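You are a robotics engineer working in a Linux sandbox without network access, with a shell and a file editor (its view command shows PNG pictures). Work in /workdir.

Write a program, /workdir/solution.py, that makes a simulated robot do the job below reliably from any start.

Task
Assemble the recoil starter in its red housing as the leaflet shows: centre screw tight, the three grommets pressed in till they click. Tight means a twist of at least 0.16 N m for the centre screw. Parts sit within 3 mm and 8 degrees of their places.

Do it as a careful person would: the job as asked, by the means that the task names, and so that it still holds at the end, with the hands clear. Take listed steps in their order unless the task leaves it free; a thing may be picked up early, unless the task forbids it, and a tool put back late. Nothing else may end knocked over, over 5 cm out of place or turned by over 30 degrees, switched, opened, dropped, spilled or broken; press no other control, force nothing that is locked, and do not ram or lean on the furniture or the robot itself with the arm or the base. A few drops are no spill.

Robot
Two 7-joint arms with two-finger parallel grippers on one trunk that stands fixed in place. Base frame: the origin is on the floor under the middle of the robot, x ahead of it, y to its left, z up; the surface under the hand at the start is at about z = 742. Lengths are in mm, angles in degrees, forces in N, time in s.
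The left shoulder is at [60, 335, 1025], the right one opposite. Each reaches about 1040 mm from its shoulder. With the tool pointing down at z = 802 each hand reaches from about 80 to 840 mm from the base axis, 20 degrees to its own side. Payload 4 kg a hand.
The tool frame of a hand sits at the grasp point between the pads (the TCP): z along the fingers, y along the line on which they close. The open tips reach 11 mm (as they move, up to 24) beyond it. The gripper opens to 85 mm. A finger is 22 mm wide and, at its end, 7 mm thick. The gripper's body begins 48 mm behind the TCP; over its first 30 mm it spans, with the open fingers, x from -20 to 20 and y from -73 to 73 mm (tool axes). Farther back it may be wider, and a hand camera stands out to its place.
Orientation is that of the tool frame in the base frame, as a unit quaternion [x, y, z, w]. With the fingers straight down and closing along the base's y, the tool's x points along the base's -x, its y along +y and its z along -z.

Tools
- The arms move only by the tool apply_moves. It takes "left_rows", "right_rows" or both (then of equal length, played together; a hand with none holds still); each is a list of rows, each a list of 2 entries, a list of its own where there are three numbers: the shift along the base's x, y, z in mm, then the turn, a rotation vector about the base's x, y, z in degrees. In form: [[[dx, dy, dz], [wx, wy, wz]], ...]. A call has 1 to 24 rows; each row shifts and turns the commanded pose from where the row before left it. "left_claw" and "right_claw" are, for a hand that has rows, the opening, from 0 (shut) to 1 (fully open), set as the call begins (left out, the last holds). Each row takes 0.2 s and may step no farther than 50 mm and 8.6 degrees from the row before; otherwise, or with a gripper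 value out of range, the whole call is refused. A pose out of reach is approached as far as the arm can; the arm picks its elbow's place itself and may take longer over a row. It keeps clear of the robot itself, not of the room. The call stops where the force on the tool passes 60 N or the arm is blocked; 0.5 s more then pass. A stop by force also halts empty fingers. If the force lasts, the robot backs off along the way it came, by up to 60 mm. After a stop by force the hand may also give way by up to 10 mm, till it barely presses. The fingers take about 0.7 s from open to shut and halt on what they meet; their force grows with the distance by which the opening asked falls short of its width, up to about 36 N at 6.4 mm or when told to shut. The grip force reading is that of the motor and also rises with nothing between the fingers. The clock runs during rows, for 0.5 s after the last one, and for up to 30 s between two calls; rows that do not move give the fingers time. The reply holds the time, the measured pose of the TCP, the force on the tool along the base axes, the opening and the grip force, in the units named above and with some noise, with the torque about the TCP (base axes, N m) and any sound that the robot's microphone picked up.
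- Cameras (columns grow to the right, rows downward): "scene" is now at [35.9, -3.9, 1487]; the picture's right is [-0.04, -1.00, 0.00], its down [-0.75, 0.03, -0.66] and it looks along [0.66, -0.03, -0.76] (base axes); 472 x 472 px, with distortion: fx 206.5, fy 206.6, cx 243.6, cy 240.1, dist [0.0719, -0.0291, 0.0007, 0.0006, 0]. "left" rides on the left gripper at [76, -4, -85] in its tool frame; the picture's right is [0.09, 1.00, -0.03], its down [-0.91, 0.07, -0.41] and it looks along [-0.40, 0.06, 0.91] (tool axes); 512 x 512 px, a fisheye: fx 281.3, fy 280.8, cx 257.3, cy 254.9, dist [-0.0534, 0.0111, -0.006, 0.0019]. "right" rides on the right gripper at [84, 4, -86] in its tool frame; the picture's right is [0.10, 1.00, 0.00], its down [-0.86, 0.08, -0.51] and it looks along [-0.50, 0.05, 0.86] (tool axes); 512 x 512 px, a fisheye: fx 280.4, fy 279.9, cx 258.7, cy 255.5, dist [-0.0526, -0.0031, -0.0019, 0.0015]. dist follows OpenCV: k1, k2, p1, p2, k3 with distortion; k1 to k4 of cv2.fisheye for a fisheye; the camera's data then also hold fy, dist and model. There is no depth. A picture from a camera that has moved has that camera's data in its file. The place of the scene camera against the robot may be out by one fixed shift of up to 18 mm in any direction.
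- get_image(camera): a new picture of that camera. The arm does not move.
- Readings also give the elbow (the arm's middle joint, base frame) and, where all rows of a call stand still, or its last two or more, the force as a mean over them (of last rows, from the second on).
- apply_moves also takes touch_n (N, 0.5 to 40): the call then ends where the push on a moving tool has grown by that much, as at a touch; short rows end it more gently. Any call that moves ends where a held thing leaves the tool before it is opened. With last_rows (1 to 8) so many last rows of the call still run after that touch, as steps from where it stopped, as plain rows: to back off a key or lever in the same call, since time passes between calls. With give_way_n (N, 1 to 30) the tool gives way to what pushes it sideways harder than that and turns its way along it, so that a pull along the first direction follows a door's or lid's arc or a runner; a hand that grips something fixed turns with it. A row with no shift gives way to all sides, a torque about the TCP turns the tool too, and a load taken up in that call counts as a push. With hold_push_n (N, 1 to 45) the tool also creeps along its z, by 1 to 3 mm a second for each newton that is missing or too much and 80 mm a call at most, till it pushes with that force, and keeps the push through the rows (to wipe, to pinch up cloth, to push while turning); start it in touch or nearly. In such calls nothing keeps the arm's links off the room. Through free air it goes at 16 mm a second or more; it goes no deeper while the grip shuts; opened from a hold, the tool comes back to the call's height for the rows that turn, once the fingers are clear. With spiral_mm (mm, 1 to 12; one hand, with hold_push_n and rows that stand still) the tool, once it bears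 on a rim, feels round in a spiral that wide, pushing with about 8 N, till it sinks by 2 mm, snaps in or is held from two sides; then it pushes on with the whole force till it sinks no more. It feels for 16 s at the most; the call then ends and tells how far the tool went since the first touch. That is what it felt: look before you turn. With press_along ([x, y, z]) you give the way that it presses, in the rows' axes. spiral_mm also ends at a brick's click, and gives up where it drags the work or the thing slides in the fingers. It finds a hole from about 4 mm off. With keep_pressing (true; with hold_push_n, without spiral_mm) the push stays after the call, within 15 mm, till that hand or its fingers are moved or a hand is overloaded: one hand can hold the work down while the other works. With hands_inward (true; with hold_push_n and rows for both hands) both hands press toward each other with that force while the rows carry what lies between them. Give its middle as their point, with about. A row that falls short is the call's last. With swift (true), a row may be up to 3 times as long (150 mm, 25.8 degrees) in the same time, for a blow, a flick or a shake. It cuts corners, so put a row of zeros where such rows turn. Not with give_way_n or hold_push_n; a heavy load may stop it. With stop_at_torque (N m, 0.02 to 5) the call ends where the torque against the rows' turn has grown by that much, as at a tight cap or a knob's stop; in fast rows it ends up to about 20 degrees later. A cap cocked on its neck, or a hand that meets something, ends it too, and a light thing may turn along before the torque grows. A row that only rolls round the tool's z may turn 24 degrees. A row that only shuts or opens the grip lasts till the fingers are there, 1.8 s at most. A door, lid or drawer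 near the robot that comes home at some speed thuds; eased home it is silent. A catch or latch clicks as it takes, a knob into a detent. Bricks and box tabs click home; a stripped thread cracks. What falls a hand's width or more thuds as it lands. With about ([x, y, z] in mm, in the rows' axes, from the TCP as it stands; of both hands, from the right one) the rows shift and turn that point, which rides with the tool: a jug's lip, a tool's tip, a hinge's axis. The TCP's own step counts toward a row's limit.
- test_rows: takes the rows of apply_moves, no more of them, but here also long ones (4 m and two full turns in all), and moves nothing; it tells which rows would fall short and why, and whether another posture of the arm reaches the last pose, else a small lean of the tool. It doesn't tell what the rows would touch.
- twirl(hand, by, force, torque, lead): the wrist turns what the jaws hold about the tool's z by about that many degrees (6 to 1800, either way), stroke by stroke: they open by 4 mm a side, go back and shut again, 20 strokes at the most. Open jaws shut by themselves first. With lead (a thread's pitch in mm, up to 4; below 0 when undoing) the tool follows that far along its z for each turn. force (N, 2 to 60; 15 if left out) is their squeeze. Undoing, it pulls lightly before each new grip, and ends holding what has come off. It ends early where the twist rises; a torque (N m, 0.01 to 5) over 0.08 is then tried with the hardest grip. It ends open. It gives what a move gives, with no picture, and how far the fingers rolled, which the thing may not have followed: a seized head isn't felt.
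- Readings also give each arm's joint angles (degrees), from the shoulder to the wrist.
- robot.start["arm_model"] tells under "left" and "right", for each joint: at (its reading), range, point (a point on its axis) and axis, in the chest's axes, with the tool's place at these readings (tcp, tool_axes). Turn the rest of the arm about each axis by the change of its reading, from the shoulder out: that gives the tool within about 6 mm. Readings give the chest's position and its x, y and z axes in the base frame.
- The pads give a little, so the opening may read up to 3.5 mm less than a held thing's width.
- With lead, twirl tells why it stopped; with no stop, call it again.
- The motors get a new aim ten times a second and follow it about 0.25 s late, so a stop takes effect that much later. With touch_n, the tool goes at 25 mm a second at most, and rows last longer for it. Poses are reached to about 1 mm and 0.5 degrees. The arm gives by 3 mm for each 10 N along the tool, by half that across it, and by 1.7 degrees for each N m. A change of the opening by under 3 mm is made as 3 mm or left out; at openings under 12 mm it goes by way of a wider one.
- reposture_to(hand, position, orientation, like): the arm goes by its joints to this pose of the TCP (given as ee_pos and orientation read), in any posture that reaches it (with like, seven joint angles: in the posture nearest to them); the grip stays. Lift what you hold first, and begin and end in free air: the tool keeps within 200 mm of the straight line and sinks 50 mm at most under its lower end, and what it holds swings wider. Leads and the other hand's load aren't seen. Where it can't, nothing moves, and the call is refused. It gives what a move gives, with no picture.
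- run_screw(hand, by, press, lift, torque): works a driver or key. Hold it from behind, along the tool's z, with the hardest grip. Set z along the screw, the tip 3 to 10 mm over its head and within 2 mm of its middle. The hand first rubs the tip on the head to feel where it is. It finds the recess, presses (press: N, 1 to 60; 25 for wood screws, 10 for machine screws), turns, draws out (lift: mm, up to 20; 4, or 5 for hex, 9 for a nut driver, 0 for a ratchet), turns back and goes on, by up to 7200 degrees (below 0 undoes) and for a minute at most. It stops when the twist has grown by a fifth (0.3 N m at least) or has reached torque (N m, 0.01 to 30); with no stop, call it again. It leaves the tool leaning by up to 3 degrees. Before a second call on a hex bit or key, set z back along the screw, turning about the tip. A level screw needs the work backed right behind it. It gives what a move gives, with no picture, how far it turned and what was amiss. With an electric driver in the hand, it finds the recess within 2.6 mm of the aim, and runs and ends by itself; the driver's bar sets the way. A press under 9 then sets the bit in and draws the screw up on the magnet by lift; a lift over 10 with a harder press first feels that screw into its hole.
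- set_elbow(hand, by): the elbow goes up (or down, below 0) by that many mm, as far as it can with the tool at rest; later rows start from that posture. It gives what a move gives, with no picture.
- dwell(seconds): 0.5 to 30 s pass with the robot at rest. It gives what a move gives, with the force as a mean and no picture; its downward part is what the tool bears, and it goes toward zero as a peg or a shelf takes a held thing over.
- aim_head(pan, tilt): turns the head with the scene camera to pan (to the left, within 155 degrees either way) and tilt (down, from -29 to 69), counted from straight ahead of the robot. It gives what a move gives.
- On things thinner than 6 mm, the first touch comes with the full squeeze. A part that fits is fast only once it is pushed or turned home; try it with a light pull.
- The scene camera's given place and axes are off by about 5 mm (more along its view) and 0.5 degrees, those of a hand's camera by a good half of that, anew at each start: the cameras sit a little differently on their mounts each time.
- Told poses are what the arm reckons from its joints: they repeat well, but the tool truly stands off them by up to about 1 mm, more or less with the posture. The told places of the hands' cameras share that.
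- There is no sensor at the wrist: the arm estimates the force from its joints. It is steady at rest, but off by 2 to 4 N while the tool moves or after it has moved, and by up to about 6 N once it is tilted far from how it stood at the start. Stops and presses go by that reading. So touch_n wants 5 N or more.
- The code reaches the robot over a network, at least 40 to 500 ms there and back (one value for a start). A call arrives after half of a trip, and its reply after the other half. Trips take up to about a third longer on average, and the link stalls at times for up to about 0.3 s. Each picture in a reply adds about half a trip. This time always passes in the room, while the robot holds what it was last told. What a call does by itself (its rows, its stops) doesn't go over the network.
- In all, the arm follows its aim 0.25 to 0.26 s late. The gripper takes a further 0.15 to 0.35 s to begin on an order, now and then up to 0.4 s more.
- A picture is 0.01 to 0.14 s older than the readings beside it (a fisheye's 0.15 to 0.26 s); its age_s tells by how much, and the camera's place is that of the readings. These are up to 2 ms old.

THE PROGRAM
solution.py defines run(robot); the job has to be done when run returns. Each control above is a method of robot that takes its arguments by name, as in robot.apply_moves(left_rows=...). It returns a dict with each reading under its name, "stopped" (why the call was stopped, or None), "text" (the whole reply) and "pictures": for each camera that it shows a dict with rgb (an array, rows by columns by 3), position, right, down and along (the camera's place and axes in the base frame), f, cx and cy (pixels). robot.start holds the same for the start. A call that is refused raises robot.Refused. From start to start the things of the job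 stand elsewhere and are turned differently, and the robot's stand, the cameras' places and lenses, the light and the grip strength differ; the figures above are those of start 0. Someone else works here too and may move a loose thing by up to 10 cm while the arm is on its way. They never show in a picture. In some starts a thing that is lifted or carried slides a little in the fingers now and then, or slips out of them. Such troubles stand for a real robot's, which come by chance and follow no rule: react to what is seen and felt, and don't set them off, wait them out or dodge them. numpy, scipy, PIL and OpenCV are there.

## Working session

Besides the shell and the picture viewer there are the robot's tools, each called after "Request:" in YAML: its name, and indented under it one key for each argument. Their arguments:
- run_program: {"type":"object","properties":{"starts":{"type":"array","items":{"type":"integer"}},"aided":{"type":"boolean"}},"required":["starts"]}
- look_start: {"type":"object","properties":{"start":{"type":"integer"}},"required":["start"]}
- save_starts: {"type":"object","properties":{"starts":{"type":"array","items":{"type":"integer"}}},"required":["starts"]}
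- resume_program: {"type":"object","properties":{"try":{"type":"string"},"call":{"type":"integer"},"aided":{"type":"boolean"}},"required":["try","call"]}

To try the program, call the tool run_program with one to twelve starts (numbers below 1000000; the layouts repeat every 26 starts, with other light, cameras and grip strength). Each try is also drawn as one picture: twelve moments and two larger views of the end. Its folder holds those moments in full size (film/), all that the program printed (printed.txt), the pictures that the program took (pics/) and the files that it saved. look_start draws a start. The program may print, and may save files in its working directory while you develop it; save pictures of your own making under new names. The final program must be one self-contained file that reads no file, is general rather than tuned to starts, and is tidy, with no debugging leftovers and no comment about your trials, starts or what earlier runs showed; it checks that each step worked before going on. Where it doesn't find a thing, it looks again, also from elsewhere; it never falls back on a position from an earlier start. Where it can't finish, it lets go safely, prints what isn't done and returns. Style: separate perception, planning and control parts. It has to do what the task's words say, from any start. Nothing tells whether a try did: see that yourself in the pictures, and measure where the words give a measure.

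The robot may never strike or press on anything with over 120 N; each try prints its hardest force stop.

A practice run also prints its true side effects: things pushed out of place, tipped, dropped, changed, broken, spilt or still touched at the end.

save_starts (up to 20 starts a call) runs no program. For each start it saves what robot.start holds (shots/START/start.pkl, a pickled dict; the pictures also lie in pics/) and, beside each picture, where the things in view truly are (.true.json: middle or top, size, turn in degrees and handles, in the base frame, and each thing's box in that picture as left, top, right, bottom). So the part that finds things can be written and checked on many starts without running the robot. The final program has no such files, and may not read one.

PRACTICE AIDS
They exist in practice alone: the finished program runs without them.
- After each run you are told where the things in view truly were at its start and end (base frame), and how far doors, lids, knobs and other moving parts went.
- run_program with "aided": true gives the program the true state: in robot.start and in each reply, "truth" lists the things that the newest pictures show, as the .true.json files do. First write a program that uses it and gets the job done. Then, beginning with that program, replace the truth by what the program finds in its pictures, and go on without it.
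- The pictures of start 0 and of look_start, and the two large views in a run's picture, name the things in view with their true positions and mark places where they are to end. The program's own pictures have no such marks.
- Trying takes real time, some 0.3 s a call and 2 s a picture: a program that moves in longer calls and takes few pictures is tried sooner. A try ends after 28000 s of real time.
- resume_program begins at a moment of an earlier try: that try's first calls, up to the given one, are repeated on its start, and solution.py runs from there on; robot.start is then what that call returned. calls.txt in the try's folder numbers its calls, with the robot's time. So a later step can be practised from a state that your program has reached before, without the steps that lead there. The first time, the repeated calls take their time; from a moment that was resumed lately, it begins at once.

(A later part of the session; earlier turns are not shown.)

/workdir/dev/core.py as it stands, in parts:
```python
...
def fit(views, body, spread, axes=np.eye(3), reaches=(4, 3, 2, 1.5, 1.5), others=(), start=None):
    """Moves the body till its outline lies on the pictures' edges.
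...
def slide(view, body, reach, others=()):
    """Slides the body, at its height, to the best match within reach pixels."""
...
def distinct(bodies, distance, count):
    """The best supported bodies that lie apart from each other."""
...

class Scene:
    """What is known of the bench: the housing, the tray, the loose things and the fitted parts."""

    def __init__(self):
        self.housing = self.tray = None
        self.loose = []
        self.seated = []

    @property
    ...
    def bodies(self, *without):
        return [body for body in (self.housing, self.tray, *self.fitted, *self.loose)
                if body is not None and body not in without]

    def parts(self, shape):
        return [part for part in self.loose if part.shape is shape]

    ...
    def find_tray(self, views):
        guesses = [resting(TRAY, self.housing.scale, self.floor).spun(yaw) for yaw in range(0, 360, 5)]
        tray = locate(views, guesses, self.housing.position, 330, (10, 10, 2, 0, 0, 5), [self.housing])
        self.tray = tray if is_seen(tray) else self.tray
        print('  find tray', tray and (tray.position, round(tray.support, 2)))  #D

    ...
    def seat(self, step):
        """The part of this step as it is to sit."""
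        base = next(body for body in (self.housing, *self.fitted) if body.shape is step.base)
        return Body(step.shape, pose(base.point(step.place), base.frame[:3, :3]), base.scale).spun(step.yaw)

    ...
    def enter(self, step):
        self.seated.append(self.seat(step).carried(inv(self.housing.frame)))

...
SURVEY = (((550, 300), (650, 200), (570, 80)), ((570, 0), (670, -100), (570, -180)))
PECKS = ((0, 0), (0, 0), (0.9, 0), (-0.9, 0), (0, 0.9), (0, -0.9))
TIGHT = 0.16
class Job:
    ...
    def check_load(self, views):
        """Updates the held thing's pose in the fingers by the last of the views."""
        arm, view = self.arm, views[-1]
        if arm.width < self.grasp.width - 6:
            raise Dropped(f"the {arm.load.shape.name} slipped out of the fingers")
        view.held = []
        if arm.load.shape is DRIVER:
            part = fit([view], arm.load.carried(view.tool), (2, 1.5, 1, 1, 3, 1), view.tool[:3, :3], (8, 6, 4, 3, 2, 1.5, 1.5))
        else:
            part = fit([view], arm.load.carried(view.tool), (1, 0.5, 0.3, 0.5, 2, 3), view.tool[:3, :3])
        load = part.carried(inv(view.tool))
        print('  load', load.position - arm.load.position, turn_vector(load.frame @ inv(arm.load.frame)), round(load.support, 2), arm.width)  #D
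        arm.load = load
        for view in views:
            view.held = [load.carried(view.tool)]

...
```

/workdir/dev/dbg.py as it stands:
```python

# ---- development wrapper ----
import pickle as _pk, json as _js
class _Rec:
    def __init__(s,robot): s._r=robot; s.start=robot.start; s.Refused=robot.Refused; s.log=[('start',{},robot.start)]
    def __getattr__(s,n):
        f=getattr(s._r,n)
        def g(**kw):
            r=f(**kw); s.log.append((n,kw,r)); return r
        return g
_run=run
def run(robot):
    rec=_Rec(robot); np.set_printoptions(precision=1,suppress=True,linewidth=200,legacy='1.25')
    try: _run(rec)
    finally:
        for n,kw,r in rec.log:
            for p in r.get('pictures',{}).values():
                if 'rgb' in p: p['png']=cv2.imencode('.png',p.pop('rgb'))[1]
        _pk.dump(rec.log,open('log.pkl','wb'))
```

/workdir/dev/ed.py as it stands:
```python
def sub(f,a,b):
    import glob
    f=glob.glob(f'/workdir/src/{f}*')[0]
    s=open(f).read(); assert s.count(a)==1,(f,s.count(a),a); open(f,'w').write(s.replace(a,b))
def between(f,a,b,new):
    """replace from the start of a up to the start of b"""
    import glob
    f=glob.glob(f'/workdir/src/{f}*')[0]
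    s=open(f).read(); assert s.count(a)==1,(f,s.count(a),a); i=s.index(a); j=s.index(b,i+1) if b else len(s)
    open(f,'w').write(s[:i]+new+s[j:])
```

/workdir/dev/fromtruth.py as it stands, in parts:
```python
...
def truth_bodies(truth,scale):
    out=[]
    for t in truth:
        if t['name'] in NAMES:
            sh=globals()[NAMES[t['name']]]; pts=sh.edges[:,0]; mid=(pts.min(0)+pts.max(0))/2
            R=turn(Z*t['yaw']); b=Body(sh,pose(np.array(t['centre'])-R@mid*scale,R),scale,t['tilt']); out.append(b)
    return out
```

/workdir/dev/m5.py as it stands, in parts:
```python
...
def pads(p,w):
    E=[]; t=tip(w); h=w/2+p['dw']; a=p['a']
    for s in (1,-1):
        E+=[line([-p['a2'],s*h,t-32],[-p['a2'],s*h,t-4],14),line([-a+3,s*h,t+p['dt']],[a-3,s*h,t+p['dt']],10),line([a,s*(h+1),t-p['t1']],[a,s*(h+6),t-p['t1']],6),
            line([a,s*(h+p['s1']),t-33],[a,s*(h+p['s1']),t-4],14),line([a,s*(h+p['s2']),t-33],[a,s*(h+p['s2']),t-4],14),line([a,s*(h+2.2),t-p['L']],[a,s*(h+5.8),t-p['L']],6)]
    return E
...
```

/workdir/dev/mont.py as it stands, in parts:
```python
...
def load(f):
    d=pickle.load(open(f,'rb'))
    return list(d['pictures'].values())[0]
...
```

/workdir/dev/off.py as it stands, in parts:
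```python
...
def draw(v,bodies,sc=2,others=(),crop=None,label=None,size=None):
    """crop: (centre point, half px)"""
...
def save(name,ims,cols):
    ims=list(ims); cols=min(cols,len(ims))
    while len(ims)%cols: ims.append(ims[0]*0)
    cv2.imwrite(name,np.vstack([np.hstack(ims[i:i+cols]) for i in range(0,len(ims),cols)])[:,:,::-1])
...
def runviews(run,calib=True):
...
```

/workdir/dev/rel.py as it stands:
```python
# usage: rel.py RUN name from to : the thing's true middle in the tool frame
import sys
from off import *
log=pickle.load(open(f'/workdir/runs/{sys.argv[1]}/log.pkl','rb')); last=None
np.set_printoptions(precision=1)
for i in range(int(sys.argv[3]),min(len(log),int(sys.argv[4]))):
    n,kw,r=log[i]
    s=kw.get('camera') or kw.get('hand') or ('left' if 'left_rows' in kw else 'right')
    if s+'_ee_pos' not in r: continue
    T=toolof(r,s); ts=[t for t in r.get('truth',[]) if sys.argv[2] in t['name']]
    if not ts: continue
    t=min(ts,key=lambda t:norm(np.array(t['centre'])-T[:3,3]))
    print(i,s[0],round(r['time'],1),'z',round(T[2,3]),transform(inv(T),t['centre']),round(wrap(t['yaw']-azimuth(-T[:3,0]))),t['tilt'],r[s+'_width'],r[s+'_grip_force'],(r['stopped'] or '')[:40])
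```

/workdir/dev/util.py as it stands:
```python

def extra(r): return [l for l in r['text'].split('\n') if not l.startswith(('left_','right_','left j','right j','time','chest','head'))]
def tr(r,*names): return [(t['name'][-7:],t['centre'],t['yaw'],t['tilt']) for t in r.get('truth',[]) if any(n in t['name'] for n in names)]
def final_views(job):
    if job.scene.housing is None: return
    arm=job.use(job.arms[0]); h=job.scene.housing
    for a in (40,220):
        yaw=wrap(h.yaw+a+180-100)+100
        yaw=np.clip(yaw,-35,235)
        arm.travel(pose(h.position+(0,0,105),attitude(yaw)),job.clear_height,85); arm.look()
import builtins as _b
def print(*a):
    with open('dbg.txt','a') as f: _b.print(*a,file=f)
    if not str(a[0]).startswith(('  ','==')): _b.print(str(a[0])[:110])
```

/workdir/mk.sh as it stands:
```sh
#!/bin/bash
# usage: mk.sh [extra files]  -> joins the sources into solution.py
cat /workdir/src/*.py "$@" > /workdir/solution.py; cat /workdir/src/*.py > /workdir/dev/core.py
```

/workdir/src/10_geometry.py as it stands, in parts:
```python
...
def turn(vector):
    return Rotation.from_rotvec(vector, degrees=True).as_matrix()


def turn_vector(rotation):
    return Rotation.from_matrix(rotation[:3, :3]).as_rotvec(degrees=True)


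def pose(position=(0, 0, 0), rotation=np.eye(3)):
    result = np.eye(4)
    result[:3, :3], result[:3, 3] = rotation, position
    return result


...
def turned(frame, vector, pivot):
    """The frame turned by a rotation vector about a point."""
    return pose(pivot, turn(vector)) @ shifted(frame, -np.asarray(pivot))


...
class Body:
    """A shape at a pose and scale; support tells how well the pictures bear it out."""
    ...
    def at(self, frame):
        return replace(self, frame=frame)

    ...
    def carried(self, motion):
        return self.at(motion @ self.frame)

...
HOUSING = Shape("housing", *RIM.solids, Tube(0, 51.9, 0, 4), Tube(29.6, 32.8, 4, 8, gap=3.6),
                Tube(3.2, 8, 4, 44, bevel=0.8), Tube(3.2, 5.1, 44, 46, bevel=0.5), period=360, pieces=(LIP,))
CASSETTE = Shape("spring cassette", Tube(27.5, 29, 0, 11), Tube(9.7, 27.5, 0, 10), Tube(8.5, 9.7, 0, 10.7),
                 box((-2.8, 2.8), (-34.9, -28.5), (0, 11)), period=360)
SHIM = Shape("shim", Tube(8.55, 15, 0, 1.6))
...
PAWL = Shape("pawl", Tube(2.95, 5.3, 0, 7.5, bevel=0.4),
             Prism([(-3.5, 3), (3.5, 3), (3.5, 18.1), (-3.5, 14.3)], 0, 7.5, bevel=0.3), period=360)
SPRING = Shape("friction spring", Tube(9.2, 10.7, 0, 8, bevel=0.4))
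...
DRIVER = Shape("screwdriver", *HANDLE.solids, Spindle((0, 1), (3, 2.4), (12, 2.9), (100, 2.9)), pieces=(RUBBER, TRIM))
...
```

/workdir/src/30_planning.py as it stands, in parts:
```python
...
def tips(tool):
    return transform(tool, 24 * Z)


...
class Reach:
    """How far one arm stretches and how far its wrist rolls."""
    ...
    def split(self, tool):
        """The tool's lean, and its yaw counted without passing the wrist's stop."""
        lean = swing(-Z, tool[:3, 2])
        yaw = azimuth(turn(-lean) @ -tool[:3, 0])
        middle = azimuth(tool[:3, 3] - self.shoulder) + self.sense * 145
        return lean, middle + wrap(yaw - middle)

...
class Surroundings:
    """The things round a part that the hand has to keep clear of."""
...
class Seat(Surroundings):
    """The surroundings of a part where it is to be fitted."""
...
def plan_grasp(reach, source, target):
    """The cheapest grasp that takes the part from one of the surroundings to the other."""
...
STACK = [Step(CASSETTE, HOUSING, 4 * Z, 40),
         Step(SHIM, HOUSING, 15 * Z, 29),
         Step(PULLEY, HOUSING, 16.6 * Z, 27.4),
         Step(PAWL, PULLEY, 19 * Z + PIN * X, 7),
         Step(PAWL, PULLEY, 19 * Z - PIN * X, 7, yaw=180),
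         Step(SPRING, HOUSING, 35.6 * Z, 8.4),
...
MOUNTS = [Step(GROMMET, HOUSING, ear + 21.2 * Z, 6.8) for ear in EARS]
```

View /tmp/a.png

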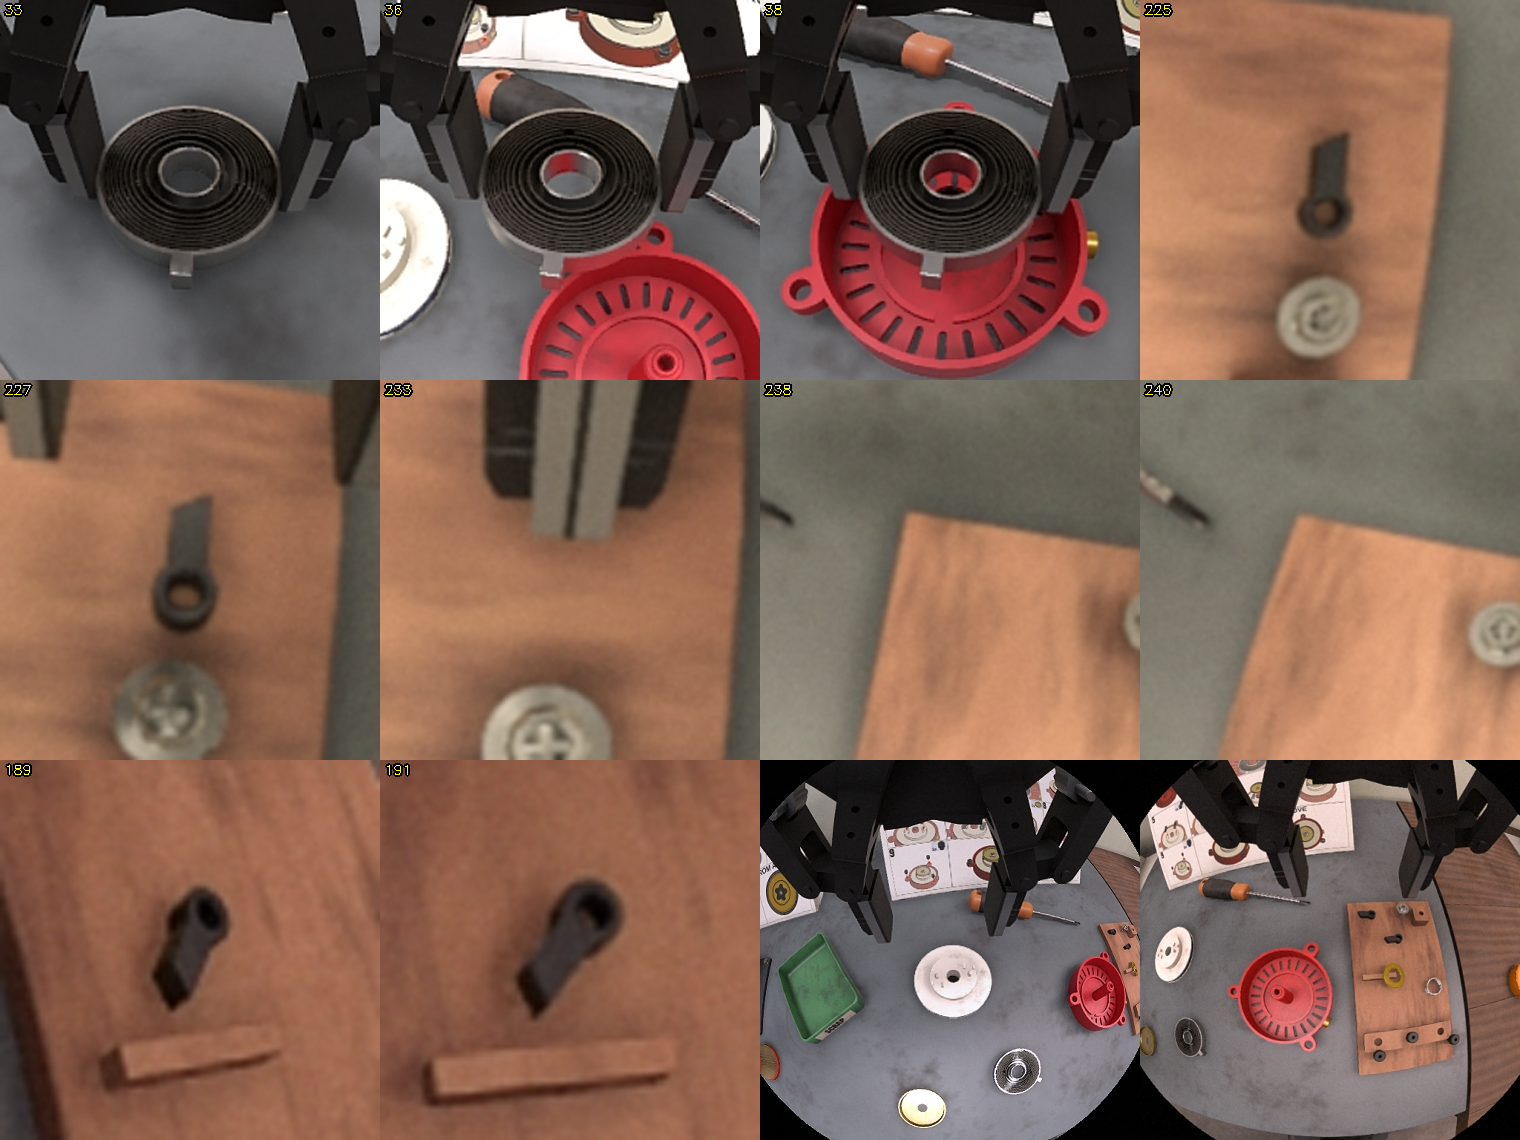

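```bash
cd /workdir && PYTHONPATH=dev python - <<'E'
from ed import *
sub('25','''class Scene:''','''def in_fingers(view, body):
    """The pose of a held thing by its own hand's view.  It may have slid along the pads."""
    axes, long = view.tool[:3, :3], body.shape is DRIVER
    kept = fit([view], body, (1, 1.5, 0.5, 1, 2, 1) if long else (1, 0.5, 0.3, 0.5, 2, 3), axes)
    turns = product([0], np.linspace(-14, 14, 19 if long else 5), range(-18, 19, 3) if body.shape.period else [0])
    starts = [slide(view, kept.at(turned(kept.frame, axes @ angles, tips(view.tool))), 10) for angles in turns]
    slid = max((fit([view], kept, (3, 0.5, 2, 1, 10, 10), axes, start=start) for start in distinct(starts, 0.7, 4)),
               key=lambda option: option.support)
    print('  in hand', round(kept.support, 2), round(slid.support, 2), (slid.middle - kept.middle) @ axes, turn_vector(slid.frame @ inv(kept.frame)) @ axes)  #D
    return slid if slid.support > kept.support + 0.03 else kept


class Scene:''')
between('50','''        if arm.load.shape is DRIVER:
            part = fit''','''        print('  load''','''        load = in_fingers(view, arm.load.carried(view.tool)).carried(inv(view.tool))
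''')
sub('50','''PECKS = ((0, 0), (0, 0), (0.9, 0), (-0.9, 0), (0, 0.9), (0, -0.9))''','''PECKS = ((0, 0), (0, 0), (1.1, 0), (-1.1, 0), (0, 0.9), (0, -0.9))''')
E
./mk.sh dev/util.py dev/dbg.py; cd dev; cat > t1.py <<'E'
from off import *
ims=[]
for run,sh,p,yaw,sc,k0,k1 in (('023_start0',CASSETTE,(527.4,105.3,742.5),-54,1.012,33,38),('023_start0',PAWL,(673,-139.6,751.7),10,1.012,184,189),('022_start5',PAWL,(647.4,-62.6,753),8,1.0,125,130),('022_start5',PAWL,(681,-30.1,752.8),0,1.0,0,0),('022_start5',SPRING,(584.8,-104.2,752.6),0,1.0,1,0),('022_start5',SHIM,None,0,1.0,2,0)):
    if p is None: continue
    V,log=runviews(run)
    if k0<5:
        ks=[k for k in V if k>(168,205)[k0] and V[k].width<25]; k0,k1=ks[0],ks[2]
    b=Body(sh,pose(p,turn(Z*yaw)),sc); load=b.carried(inv(V[k0].tool))
    for k in (k0,k1):
        t=time.time(); v=V[k]; n=in_fingers(v,load.carried(v.tool)); l=n.carried(inv(v.tool))
        print(k,l.middle-load.middle,turn_vector(l.frame@inv(load.frame)),round(time.time()-t,1)); load=l
        ims.append(draw(v,[n],crop=(n.middle,90 if sh is CASSETTE else 40),size=300,label=str(k)))
save('/tmp/a.png',ims,5)
E
python t1.py
```

```text
  in hand 0.8 0.8 [-0.14 -0.    0.2 ] [-0.03 -0.21  0.03]
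33 [-0.2  -0.85  0.3 ] [-0.08  0.15 -0.04] 0.4
  in hand 0.81 0.87 [-0.28  0.    0.41] [ 0.04 -0.41  7.36]
38 [ 0.04 -0.35  1.01] [ 0.16 -0.56  5.33] 0.3
  in hand 0.5 0.52 [ 0.01  0.09 -0.01] [-0.01 -1.49  0.19]
184 [-0.17  0.63  0.  ] [ 0.02 -1.01 -0.17] 0.2
  in hand 0.48 0.74 [-0.43  0.16 -1.05] [ 0.02  0.9  -7.08]
189 [-1.45  0.55 -1.11] [  0.08   1.26 -14.14] 0.2
  in hand 0.5 0.49 [ 0.2   0.06 -0.31] [ 0.04 -1.    0.21]
125 [0.25 0.31 0.02] [ 0.01 -0.54  0.79] 0.2
  in hand 0.22 0.58 [-1.23  0.03 -1.29] [  0.36  -0.14 -15.48]
130 [-1.73  0.38 -1.32] [  0.42  -0.36 -17.91] 0.2
  in hand 0.54 0.56 [ 0.68  0.13 -0.9 ] [ 0.06 -1.26  0.72]
180 [ 0.03  0.61 -0.04] [ 0.05 -0.42 -0.84] 0.2
  in hand 0.56 0.57 [ 0.55  0.02 -1.21] [ 0.05 -2.76 -1.17]
185 [-1.15  0.28 -0.1 ] [ 0.08 -0.44 -5.91] 0.2
  in hand 0.56 0.61 [-1.95  0.05  2.4 ] [ 0.25 -0.87 -0.  ]
217 [-2.33 -0.56  2.45] [ 0.27 -0.   -0.02] 0.1
  in hand 0.54 0.59 [-0.8  -0.09  1.11] [ 0.2  -9.71  3.4 ]
222 [-1.14  0.16  1.12] [ 0.11 -9.6   3.41] 0.1
```

View /tmp/a.png

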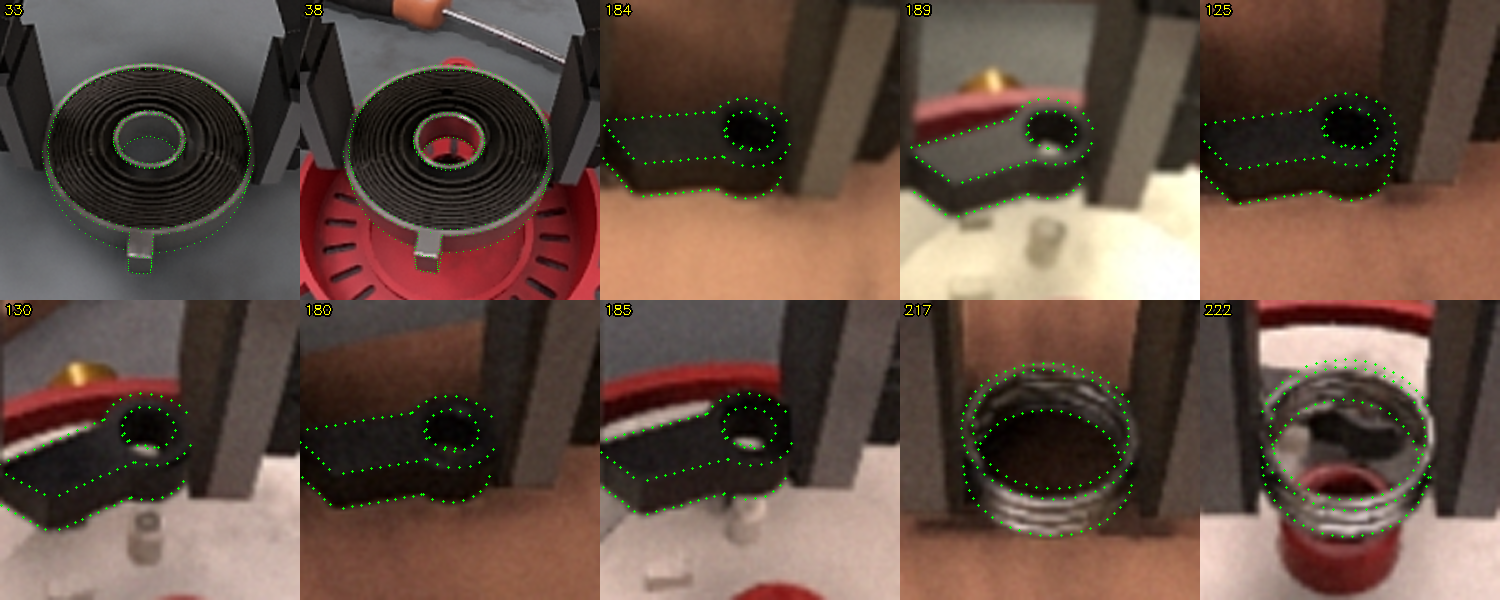

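```bash
cd /workdir && PYTHONPATH=dev python - <<'E'
from ed import *
sub('25','(3, 0.5, 2, 1, 10, 10)','(3, 0.5, 0.5, 1, 10, 10)')
sub('25','slid.support > kept.support + 0.03','1 - slid.support < 0.8 * (1 - kept.support)')
E
./mk.sh dev/util.py dev/dbg.py; cd dev; cat > t1.py <<'E'
from off import *
log=pickle.load(open('/workdir/runs/023_start0/log.pkl','rb'))
start=log[0][2]; R={s:Reach(start,s) for s in ('left','right')}
B=truth_bodies(start['truth'],1.012); sc=Scene()
sc.housing=Body(HOUSING,pose((650.4,15.4,742.5),turn(Z*-87)),1.012)
V,_=runviews('023_start0'); ks=list(V); sc.find_tray([V[k] for k in ks[3:6]])
sc.loose=[b for b in B if b.shape is not HOUSING]
for step in STACK+MOUNTS:
    part=sc.parts(step.shape)[-1]; others=sc.bodies(part)
    for s in R:
        t=time.time(); g=plan_grasp(R[s],Surroundings(part,others,sc.floor),Seat(sc.seat(step),others,sc.floor))
        print(step.shape.name,s,round(g.cost,1),round(g.width),*([np.round(np.hstack(R[s].split(t))[[0,1,3]]) for t in (g.pick,g.place)] if g.pick is not None else []),round(g.opening-g.width),'t',round(time.time()-t,1))
    sc.loose.remove(part); sc.enter(step)
E
python t1.py
```

```text
  find tray (array([ 622.97, -145.47,  742.46]), np.float32(0.69))
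spring cassette left 1.9 59 [ 0. -0. 36.] [ 0. -0.  3.] 9 t 0.2
spring cassette right 1.9 59 [ 0. -0. 36.] [ 0. -0.  3.] 9 t 0.2
shim left 3.3 30 [-7.  2. 78.] [-2.  7. 13.] 9 t 2.7
shim right 1.4 30 [  0.  -0. -62.] [ 0. -0. -7.] 9 t 0.7
rope pulley left 0.1 57 [ 0. -0. 38.] [ 0. -0. 53.] 9 t 0.2
rope pulley right 6.2 57 [  22.   -5. -102.] [ 22.   1. -87.] 9 t 0.3
pawl left 31.8 7 [  0.  -0. 100.] [ 0. -0.  3.] 9 t 0.2
pawl right 9.4 7 [   0.   -0. -260.] [ 0. -0.  3.] 9 t 0.2
pawl left 82.6 7 [ 0. -0. 87.] [  0.  -0. 183.] 9 t 0.5
pawl right 10.6 7 [   0.   -0. -273.] [   0.   -0. -177.] 9 t 0.1
friction spring left 10.8 22 [ -5.  -5. -44.] [  7.   2. 103.] 9 t 3.4
friction spring right 2.0 22 [  0.  -0. -24.] [  0.  -0. -67.] 9 t 0.8
friction plate left 0.8 55 [ 0. -0. 32.] [  0.  -0. -17.] 9 t 0.3
friction plate right 6.4 55 [ 6. -5. 52.] [ -3.  -7. -27.] 9 t 0.9
centre screw left 17.2 17 [-22.  -2.  96.] [-18.  14.  53.] 9 t 8.0
centre screw right 0.9 17 [  0.  -0. -94.] [ 0. -0. -7.] 9 t 0.4
grommet left 4.3 13 [  0.  -0. -26.] [  0.  -0. -17.] 9 t 2.0
grommet right 5.6 13 [ -3.  -7. -26.] [-1. -7. -7.] 9 t 4.5
grommet left 2.2 13 [-1. -7. -4.] [ -2.  -7. -17.] 9 t 0.9
grommet right 2.1 13 [-1. -7. -4.] [ -2.  -7. -17.] 9 t 1.0
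grommet left 3.4 13 [ 0. -0. -6.] [ 0. -0.  3.] 9 t 2.8
grommet right 3.4 13 [  0.  -0. -16.] [  0.  -0. -17.] 9 t 3.1
```

Request:
run_program:
  starts: [0,5,6]
  aided: true

```text
start 0: the program ran to its end; ended at 165 s after 58 calls; force stops 0; side effects: none; picture: runs/024_start0/film.png
truly, at the start (base frame, mm): red starter housing middle [659.0, 16.0, 765.0], turned -87.0 degrees; spring cassette middle [525.0, 104.0, 748.0], turned -54.0 degrees; starter shim middle [629.0, -131.0, 758.0], turned -102.0 degrees; white rope pulley middle [697.0, 169.0, 755.0], turned -102.0 degrees; black pawl middle [710.0, -136.0, 756.0], turned -3.0 degrees; black pawl middle [673.0, -134.0, 756.0], turned 10.0 degrees; friction spring middle [615.0, -186.0, 756.0], turned -74.0 degrees; gold friction plate middle [526.0, 281.0, 747.0], turned -88.0 degrees; centre screw middle [708.0, -164.0, 760.0], turned -84.0 degrees; rubber grommet middle [558.0, -101.0, 761.0], turned -96.0 degrees; rubber grommet middle [535.0, -151.0, 761.0], turned -94.0 degrees; rubber grommet middle [550.0, -177.0, 761.0], turned -96.0 degrees; orange ring nut middle [625.0, -392.0, 753.0], turned -39.0 degrees; iron impeller middle [529.0, -487.0, 755.0], turned -116.0 degrees; red neck ring middle [615.0, -465.0, 745.0]; grey hose tail middle [726.0, -405.0, 765.0], turned -90.0 degrees
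truly, at the end (base frame, mm): red starter housing middle [659.0, 16.0, 765.0], turned -87.0 degrees; spring cassette middle [551.0, 94.0, 748.0], turned -68.0 degrees; starter shim middle [629.0, -131.0, 758.0], turned -102.0 degrees; white rope pulley middle [697.0, 169.0, 755.0], turned -102.0 degrees; black pawl middle [710.0, -136.0, 756.0], turned -3.0 degrees; black pawl middle [673.0, -134.0, 756.0], turned 10.0 degrees; friction spring middle [615.0, -186.0, 756.0], turned -74.0 degrees; gold friction plate middle [526.0, 281.0, 747.0], turned -88.0 degrees; rubber grommet middle [558.0, -101.0, 761.0], turned -96.0 degrees; rubber grommet middle [535.0, -151.0, 761.0], turned -94.0 degrees; rubber grommet middle [550.0, -177.0, 761.0], turned -96.0 degrees; iron impeller middle [529.0, -487.0, 755.0], turned -116.0 degrees; new filter middle [558.0, 516.0, 768.0], turned -61.0 degrees; orange ring nut middle [625.0, -392.0, 753.0], turned -39.0 degrees; cream diffuser middle [454.0, -613.0, 768.0], turned -66.0 degrees; red neck ring middle [615.0, -465.0, 745.0]
Trying to fit the spring cassette: the spring cassette slipped out of the fingers.
Trying to fit the spring cassette: the spring cassette cannot be gripped as it lies.
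Trying to fit the spring cassette: the spring cassette cannot be gripped as it lies.
Trying to fit the spring cassette: the spring cassette cannot be gripped as it lies.
Trying to fit the spring cassette: the spring cassette cannot be gripped as it lies.
Not done: fit the spring cassette, fit the shim, fit the rope pulley, fit the pawl, fit the pawl, fit the fric

start 5: the program ran to its end; ended at 1495 s after 835 calls; force stops 0; side effects: none; picture: runs/024_start5/film.png
truly, at the start (base frame, mm): red starter housing middle [581.0, 69.0, 766.0], turned -119.0 degrees; spring cassette middle [497.0, 217.0, 748.0], turned -33.0 degrees; starter shim middle [600.0, -54.0, 758.0], turned -81.0 degrees; white rope pulley middle [624.0, 287.0, 756.0], turned -90.0 degrees; black pawl middle [681.0, -24.0, 756.0], turned 0.0 degrees; black pawl middle [647.0, -56.0, 756.0], turned 8.0 degrees; friction spring middle [585.0, -104.0, 756.0], turned -93.0 degrees; gold friction plate middle [463.0, 332.0, 747.0], turned -86.0 degrees; centre screw middle [687.0, -71.0, 761.0], turned -76.0 degrees; rubber grommet middle [509.0, -35.0, 761.0], turned -92.0 degrees; rubber grommet middle [527.0, -71.0, 762.0], turned -86.0 degrees; rubber grommet middle [517.0, -126.0, 761.0], turned -67.0 degrees; orange ring nut middle [582.0, -284.0, 753.0], turned -60.0 degrees; red neck ring middle [594.0, -397.0, 745.0]; grey hose tail middle [663.0, -383.0, 765.0], turned -36.0 degrees; iron impeller middle [509.0, -424.0, 756.0], turned -87.0 degrees
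truly, at the end (base frame, mm): red starter housing middle [586.0, 97.0, 766.0], turned 24.0 degrees; white rope pulley middle [589.0, 91.0, 772.0], turned 29.0 degrees; black pawl middle [575.0, 76.0, 782.0], turned -152.0 degrees; gold friction plate middle [589.0, 90.0, 791.0], turned 55.0 degrees; centre screw middle [589.0, 91.0, 784.0], turned -72.0 degrees; rubber grommet middle [651.0, 84.0, 771.0], turned -119.0 degrees; rubber grommet middle [553.0, 40.0, 771.0], turned -73.0 degrees; rubber grommet middle [563.0, 147.0, 771.0], turned -50.0 degrees; iron impeller middle [509.0, -424.0, 756.0], turned -87.0 degrees; cream diffuser middle [520.0, -542.0, 768.0], turned -45.0 degrees; red neck ring middle [594.0, -397.0, 745.0]; orange ring nut middle [582.0, -284.0, 753.0], turned -60.0 degrees; new filter middle [483.0, 588.0, 768.0], turned -136.0 degrees; scrap tray middle [617.0, 479.0, 758.0], turned -52.0 degrees; grey hose tail middle [663.0, -383.0, 765.0], turned -36.0 degrees; blue pump casing middle [713.0, -492.0, 777.0], turned -86.0 degrees
Trying to run the screw down: the housing has moved.
The starter is assembled.

start 6: the program ran to its end; ended at 1413 s after 808 calls; force stops 0; side effects: none; picture: runs/024_start6/film.png
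truly, at the start (base frame, mm): red starter housing middle [601.0, 63.0, 756.0], turned -76.0 degrees; spring cassette middle [470.0, 108.0, 739.0], turned -90.0 degrees; starter shim middle [583.0, -92.0, 749.0], turned -78.0 degrees; white rope pulley middle [607.0, 255.0, 746.0], turned -100.0 degrees; black pawl middle [628.0, -112.0, 747.0], turned -1.0 degrees; black pawl middle [624.0, -64.0, 747.0], turned 15.0 degrees; friction spring middle [589.0, -131.0, 747.0], turned -106.0 degrees; gold friction plate middle [482.0, 262.0, 738.0], turned -112.0 degrees; centre screw middle [667.0, -143.0, 755.0], turned -90.0 degrees; rubber grommet middle [507.0, -62.0, 751.0], turned -103.0 degrees; rubber grommet middle [524.0, -109.0, 752.0], turned -90.0 degrees; rubber grommet middle [499.0, -143.0, 751.0], turned -89.0 degrees; orange ring nut middle [594.0, -363.0, 745.0], turned -46.0 degrees; cross screwdriver middle [692.0, 106.0, 749.0], turned -62.0 degrees
truly, at the end (base frame, mm): red starter housing middle [584.0, 76.0, 756.0], turned 71.0 degrees; white rope pulley middle [591.0, 73.0, 762.0], turned 71.0 degrees; black pawl middle [590.0, 54.0, 771.0], turned -114.0 degrees; gold friction plate middle [591.0, 74.0, 780.0], turned -85.0 degrees; centre screw middle [591.0, 73.0, 774.0], turned -83.0 degrees; rubber grommet middle [636.0, 112.0, 761.0], turned -102.0 degrees; rubber grommet middle [602.0, 15.0, 761.0], turned -55.0 degrees; rubber grommet middle [535.0, 93.0, 761.0], turned -87.0 degrees; iron impeller middle [488.0, -472.0, 747.0], turned -39.0 degrees; new filter middle [488.0, 529.0, 758.0], turned -90.0 degrees; red neck ring middle [563.0, -439.0, 737.0]; orange ring nut middle [594.0, -363.0, 745.0], turned -46.0 degrees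; cream diffuser middle [483.0, -572.0, 759.0], turned -49.0 degrees; scrap tray middle [710.0, 428.0, 749.0], turned -116.0 degrees; blue pump casing middle [681.0, -566.0, 768.0], turned -91.0 degrees; grey hose tail middle [738.0, -401.0, 756.0], turned -67.0 degrees
Trying to fit the friction spring: the friction spring is no longer where it was.
Trying to run the screw down: the housing has moved.
The starter is assembled.
```

```bash
cd /workdir; sed -n '15,26p' runs/024_start0/dbg.txt; (cd dev; python rel.py 024_start0 cassette 33 42); grep -A400 -m1 'fit the pawl' runs/024_start5/dbg.txt | grep -v '^  housing\|^  load\|^  down\|^  see' | cut -c1-170
```

```text
== fit the spring cassette 20
  see ssette [527.4 105.4 742.5] 0 -54 0.83
  grasp left 1.9 [-0.  0. 36.] [ 0. -0.  3.] [-0.  -0.   5.3] 9
  down False [-0.  -0.1 -0.6]
  width -0.0
  in hand 0.8 0.8 [-0.1  0.   0.1] [-0.1 -0.1 -0. ]
  load [-0.2 -0.   0.2] [-0.1 -0.1 -0.1] 0.8 58.7
Trying to fit the spring cassette: the spring cassette slipped out of the fingers.
== fit the spring cassette 40
  see ssette [553.7  95.4 755.3] 174 113 0.74
Trying to fit the spring cassette: the spring cassette cannot be gripped as it lies.
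== fit the spring cassette 46
33 l 97.0 z 766 [ 2.8  0.4 18.5] -90 0 68.3 0.1 
34 l 99.5 z 767 [ 2.8  0.4 18.8] -90 0 58.7 35.4 
36 l 102.8 z 787 [ 3.1  0.  19.8] -90 0 58.7 35.3 
37 l 104.7 z 848 [55.6 33.1 99.7] -87 0 6.9 0.7 stopped in row 5 (left hand): the held t
38 l 106.2 z 848 [55.5 33.1 99.5] -87 0 0.0 28.9 
39 l 108.5 z 848 [55.5 33.1 99.6] -87 0 7.9 0.1 
40 l 111.2 z 878 [ 55.5  33.9 130.1] -87 0 7.9 0.0 
41 l 114.7 z 910 [113.1 -46.8 162.3] -68 0 85.1 0.1 
== fit the pawl 127
  grasp left 9.8 [-0. -0. 97.] [ -0.   0. -29.] [ 0.  18.5  1.5] 5
  width -0.4
  in hand 0.74 0.74 [ 0.1  0.  -0.1] [-0.  -1.1  0.4]
  in hand 0.75 0.74 [ 0.1 -0.  -0.1] [ 0.  -0.1  0.3]
  pulley [-0.1  0.3 16.9] 0.7 0.77
  insert [-0.1  0.3  0.3] True [0.5 0.  2.4] 1 call 156
  sits [-0.4  0.1  0.5] 2.7 -0.3 0.76
== fit the pawl 161
  grasp left 6.1 [-0. -0. 90.] [ -0.   0. 152.] [-0.  18.5  1.5] 5
  width -0.4
  in hand 0.72 0.74 [ 0.   0.  -0.1] [ 0.1 -1.4  2. ]
  in hand 0.8 0.77 [-0.1 -0.   0.1] [-0.1 -0.7  0.2]
  pulley [-0.4  0.2 17. ] 1.6 0.8
  insert [0.  0.3 0.1] True [ 0.3 -0.5  2.7] 0 call 187
  sits [-0.1  1.2  0.2] 2.1 1.9 0.83
== fit the friction spring 192
  grasp right 2.2 [-0. -0. -0.] [  0.  -0. -99.] [-0. -0.  2.] 9
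  width -0.3
  in hand 0.55 0.55 [-0.1 -0.2  0.1] [ 0.2 -0.4  0.9]
  in hand 0.53 0.61 [-0.8 -0.1  0.4] [-0.   3.6  0.2]
  insert [-0.  -0.1 -0.2] True [0.3 0.2 0.2] 7 call 221
  sits [-0.3  0.3  0.3] 1.5 0 0.77
== fit the friction plate 226
  grasp left 0.2 [ 0. -0. 50.] [ 0.  0. 51.] [-0. -0.  2.] 9
  width -1.8
  in hand 0.66 0.67 [-0.2 -0.   0.3] [ 0.1 -0.3  0.2]
  in hand 0.61 0.59 [-0. -0.  0.] [ 0.1 -0.   1.2]
  insert [-0.1  0.1 -0.1] True [ 0.3 -0.1  0.6] 8 call 254
  sits [-0.4  0.4  0.5] 0.7 0 0.76
== fit the centre screw 259
  grasp right 1.3 [  -2.    0. -100.] [-0. -0.  1.] [ 0.  -0.   7.6] 9
  width -0.2
  in hand 0.57 0.59 [-0.1 -0.   0.1] [-0.2  0.2  0.4]
  in hand 0.45 0.46 [0. 0. 0.] [-0.2  0.   0.2]
  insert [-0.2 -0.1 -0.3] True [ 0.4  0.5 -0.1] 7 call 289
  sits [ 0.4 -0.1  0.2] 0.6 0 0.73
== run the screw down 294
  stroke 6.6 10.5 7
  stroke 5.9 16.4 4
  find housing [578.6  74.5 742.4] 1.002 0.83
Trying to run the screw down: the housing has moved.
== run the screw down 334
  stroke 5.4 10.9 8
  stroke 5.3 10.5 8
  stroke 4.8 10.5 8
  stroke 3.9 10.5 6
  stroke 3.6 10.9 8
  stroke 2.7 10.9 9
  stroke 2.4 10.5 8
  stroke 1.8 10.5 9
  stroke 1.3 10.5 7
  stroke 1.0 10.5 5
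  stroke 0.1 10.9 8
  stroke 0.6 10.5 7
== tighten the screw 562
  driver grip [-48.6   4.5   0. ] 74.06796877918144 5 1.015
  width 0.9
  in hand 0.75 0.76 [-0.   0.   0.1] [0. 0. 0.]
  in hand 0.66 0.66 [-0.  0.  0.] [-0.  0. -0.]
  tip True [-0.  -0.1 -0.8] 83 -47 call 594
  drive [ 0.5  0.4 -0.1] [ 0. -2. 17.] 33
  drive [ 0.6  0.8 -0.3] [-0. -2. 19.] 21
  drive [ 1.3  1.  -0.3] [ 0. -1. 21.] 26
  drive [ 1.6  0.4 -0.2] [ 1. -1. 18.] 18
  drive [ 2.   0.5 -0.3] [ 0. -1. 20.] 25
  drive [2.2 0.2 0. ] [ 1.  1. 19.] 13
  drive [ 2.  -0.7 -1.2] [ 4.  2. 17.] -5
  drive [ 1.9 -0.8 -1.2] [ 3.  0. 18.] 11
  drive [ 2.  -0.8 -1.1] [ 4. -0. 19.] 40
  drive [ 1.5 -2.9 -1.2] [ 2. -2. 18.] 42
  drive [ 0.3 -2.6 -1.2] [ 2. -0. 18.] 8
== put the screwdriver back 623
== fit a grommet 629
  grasp right 0.6 [  3.  -2. -11.] [-0. -0.  5.] [-0.  -0.   9.5] 9
  width -0.9
  in hand 0.32 0.36 [-0.1 -0.2  0. ] [ 0.  -0.9  0. ]
  in hand 0.31 0.36 [-0.  -0.2  0. ] [ 0.   0.2 -0.2]
  insert [ 0.2  0.1 -0.6] False [0.5 0.1 0.1] 5 call 656
  sits [-0.   0.1 -0. ] 1.7 0 0.9
== fit a grommet 661
  grasp right 2.0 [  1.  -1. -20.] [-0. -0. -6.] [0.  0.  9.5] 9
  width -0.9
  in hand 0.41 0.46 [-0.9 -0.2 -0.1] [  0.1 -13.6  -0.1]
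  in hand 0.36 0.35 [-0.  -0.1  0. ] [ 0.1  0.3 -0. ]
  insert [0.2 0.1 0.3] False [ 0.4  0.2 -0.2] 5 call 685
  sits [-0.   0.2 -0. ] 0.4 0 0.74
== fit a grommet 690
  grasp right 1.1 [-2. -4. 41.] [-0. -0. 14.] [-3.1 -2.6  9.5] 9
  width -1.3
  in hand 0.37 0.36 [-0.2  0.1  0.1] [-0.2 -2.6 -1.4]
  in hand 0.45 0.46 [-0.   0.  -0.1] [-0.1 -1.8 -0.7]
  insert [-0.  -0.1 -0.1] False [0.6 0.2 0.2] 6 call 712
  sits [-0.5 -0.1  0.3] 0.9 0 0.86
== press a grommet in 717
  over left [-5. -0.  0. 25.] [-0.2 -0.7  7.2]
  over right [10. -0.  0. 34.] [-0.1 -0.1  7.1]
  press [ 0.5 -0.7 -0. ] [-2.  1.  9.] [0.1, -0.6, 3.2] []
  press [ 0.5 -0.5 -1.2] [-3.  1. 14.] [0.4, -1.0, 3.2] ['heard: snap']
  press [ 0.9 -0.5 -1.5] [-5.  3. 19.] [0.8, -1.6, 3.0] []
  press [ 1.4 -0.8 -1.6] [-5.  4. 24.] [0.7, -1.8, 3.4] []
  press [ 1.8 -1.  -1.5] [-3.  4. 26.] [0.2, -0.3, 3.2] []
  press [ 2.1 -1.3 -1.7] [-5.  4. 32.] [0.2, -0.6, 3.4] []
  press [ 2.5 -1.5 -1.7] [-3.  4. 36.] [0.2, -1.0, 3.5] []
  press [ 2.8 -1.7 -1.8] [-4.  4. 41.] [0.3, -1.3, 3.6] []
  press [ 3.  -1.9 -1.9] [-3.  4. 45.] [-0.3, -1.3, 3.8] []
  press [ 3.1 -2.  -1.9] [-2.  4. 48.] [-0.2, -1.3, 4.1] []
  NO CLICK
== press a grommet in 751
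  over right [ 5. -0.  0. -8.] [ 0.5 -0.4  6. ]
  over left [-10.  -0.   0. -20.] [ 0.6 -0.1  6.5]
  press [ 1.  -0.3 -0.3] [-2. -3.  9.] [0.6, -0.8, 0.0] []
  press [ 1.1 -0.2 -0.4] [-2. -3. 14.] [0.9, -0.7, -0.1] []
  press [ 1.3 -0.1 -0.6] [-3. -4. 18.] [1.2, -1.1, -0.1] []
  press [ 1.4  0.  -0.7] [-2. -4. 20.] [1.4, -0.4, -0.1] []
  press [ 1.2  0.3 -1.9] [-4. -5. 24.] [1.1, -0.6, 0.5] ['heard: snap']
  press [ 1.5  0.5 -2. ] [-4. -6. 28.] [0.9, -0.3, 0.7] []
  press [ 1.7  0.7 -2. ] [-4. -7. 32.] [1.3, -0.6, 0.4] []
  press [ 2.1  0.8 -2.1] [-4. -6. 36.] [1.1, -0.4, 0.8] []
  press [ 2.3  1.  -2.1] [-5. -7. 40.] [1.1, -0.4, 0.8] []
  press [ 2.4  1.1 -2.2] [-5. -6. 44.] [1.3, -0.3, 1.1] []
  press [ 2.5  1.2 -2.3] [-4. -6. 47.] [1.2, 0.0, 1.7] []
  press [ 2.5  1.3 -2.4] [-3. -6. 50.] [1.4, 0.0, 1.8] []
  NO CLICK
== press a grommet in 786
  over right [ 5. -0.  0. 35.] [ 0.6 -0.1  7.3]
  over left [-20.  -0.   0.  21.] [ 0.  -0.5  6.8]
  press [ 1.4 -0.1 -1.4] [-3. -2. 11.] [0.6, -1.9, 2.4] []
  press [ 1.5  0.  -1.4] [-3. -3. 14.] [1.1, -2.3, 2.1] []
  press [ 1.5  0.1 -1.5] [-2. -2. 17.] [1.2, -2.7, 2.2] []
  press [ 1.7  0.4 -1.5] [-3. -1. 20.] [1.2, -2.5, 2.1] []
  press [ 1.8  0.5 -1.6] [-4. -2. 22.] [1.4, -2.3, 2.4] []
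  press [ 1.8  0.7 -1.6] [-4. -2. 25.] [1.1, -2.5, 2.5] []
  press [ 1.8  0.7 -1.8] [-3. -1. 29.] [1.8, -2.0, 2.3] []
  press [ 1.8  0.7 -1.8] [-1. -1. 30.] [1.9, -2.4, 3.2] []
  press [ 1.9  0.7 -1.9] [-2. -2. 34.] [1.5, -1.5, 5.0] []
  press [ 2.   0.8 -2.1] [-2. -2. 38.] [1.5, -1.5, 6.1] []
  press [ 2.4  1.3 -0.7] [-2. -2.  4.] [0.3, -2.4, 1.5] ['stops so far: 1', 'stopped in row 4 (right hand): the arm was blocked; the commanded pose is now the measured on
  press [ 2.6  1.3 -0.9] [-1. -1.  7.] [0.6, -1.4, 0.5] ['stops so far: 1']
  press [ 2.6  1.2 -1. ] [-0. -1. 10.] [0.6, -1.9, 0.7] ['stops so far: 1']
  press [ 2.6  1.1 -1. ] [-0. -1. 12.] [0.7, -1.5, 0.6] ['stops so far: 1']
  NO CLICK
The starter is assembled.
```

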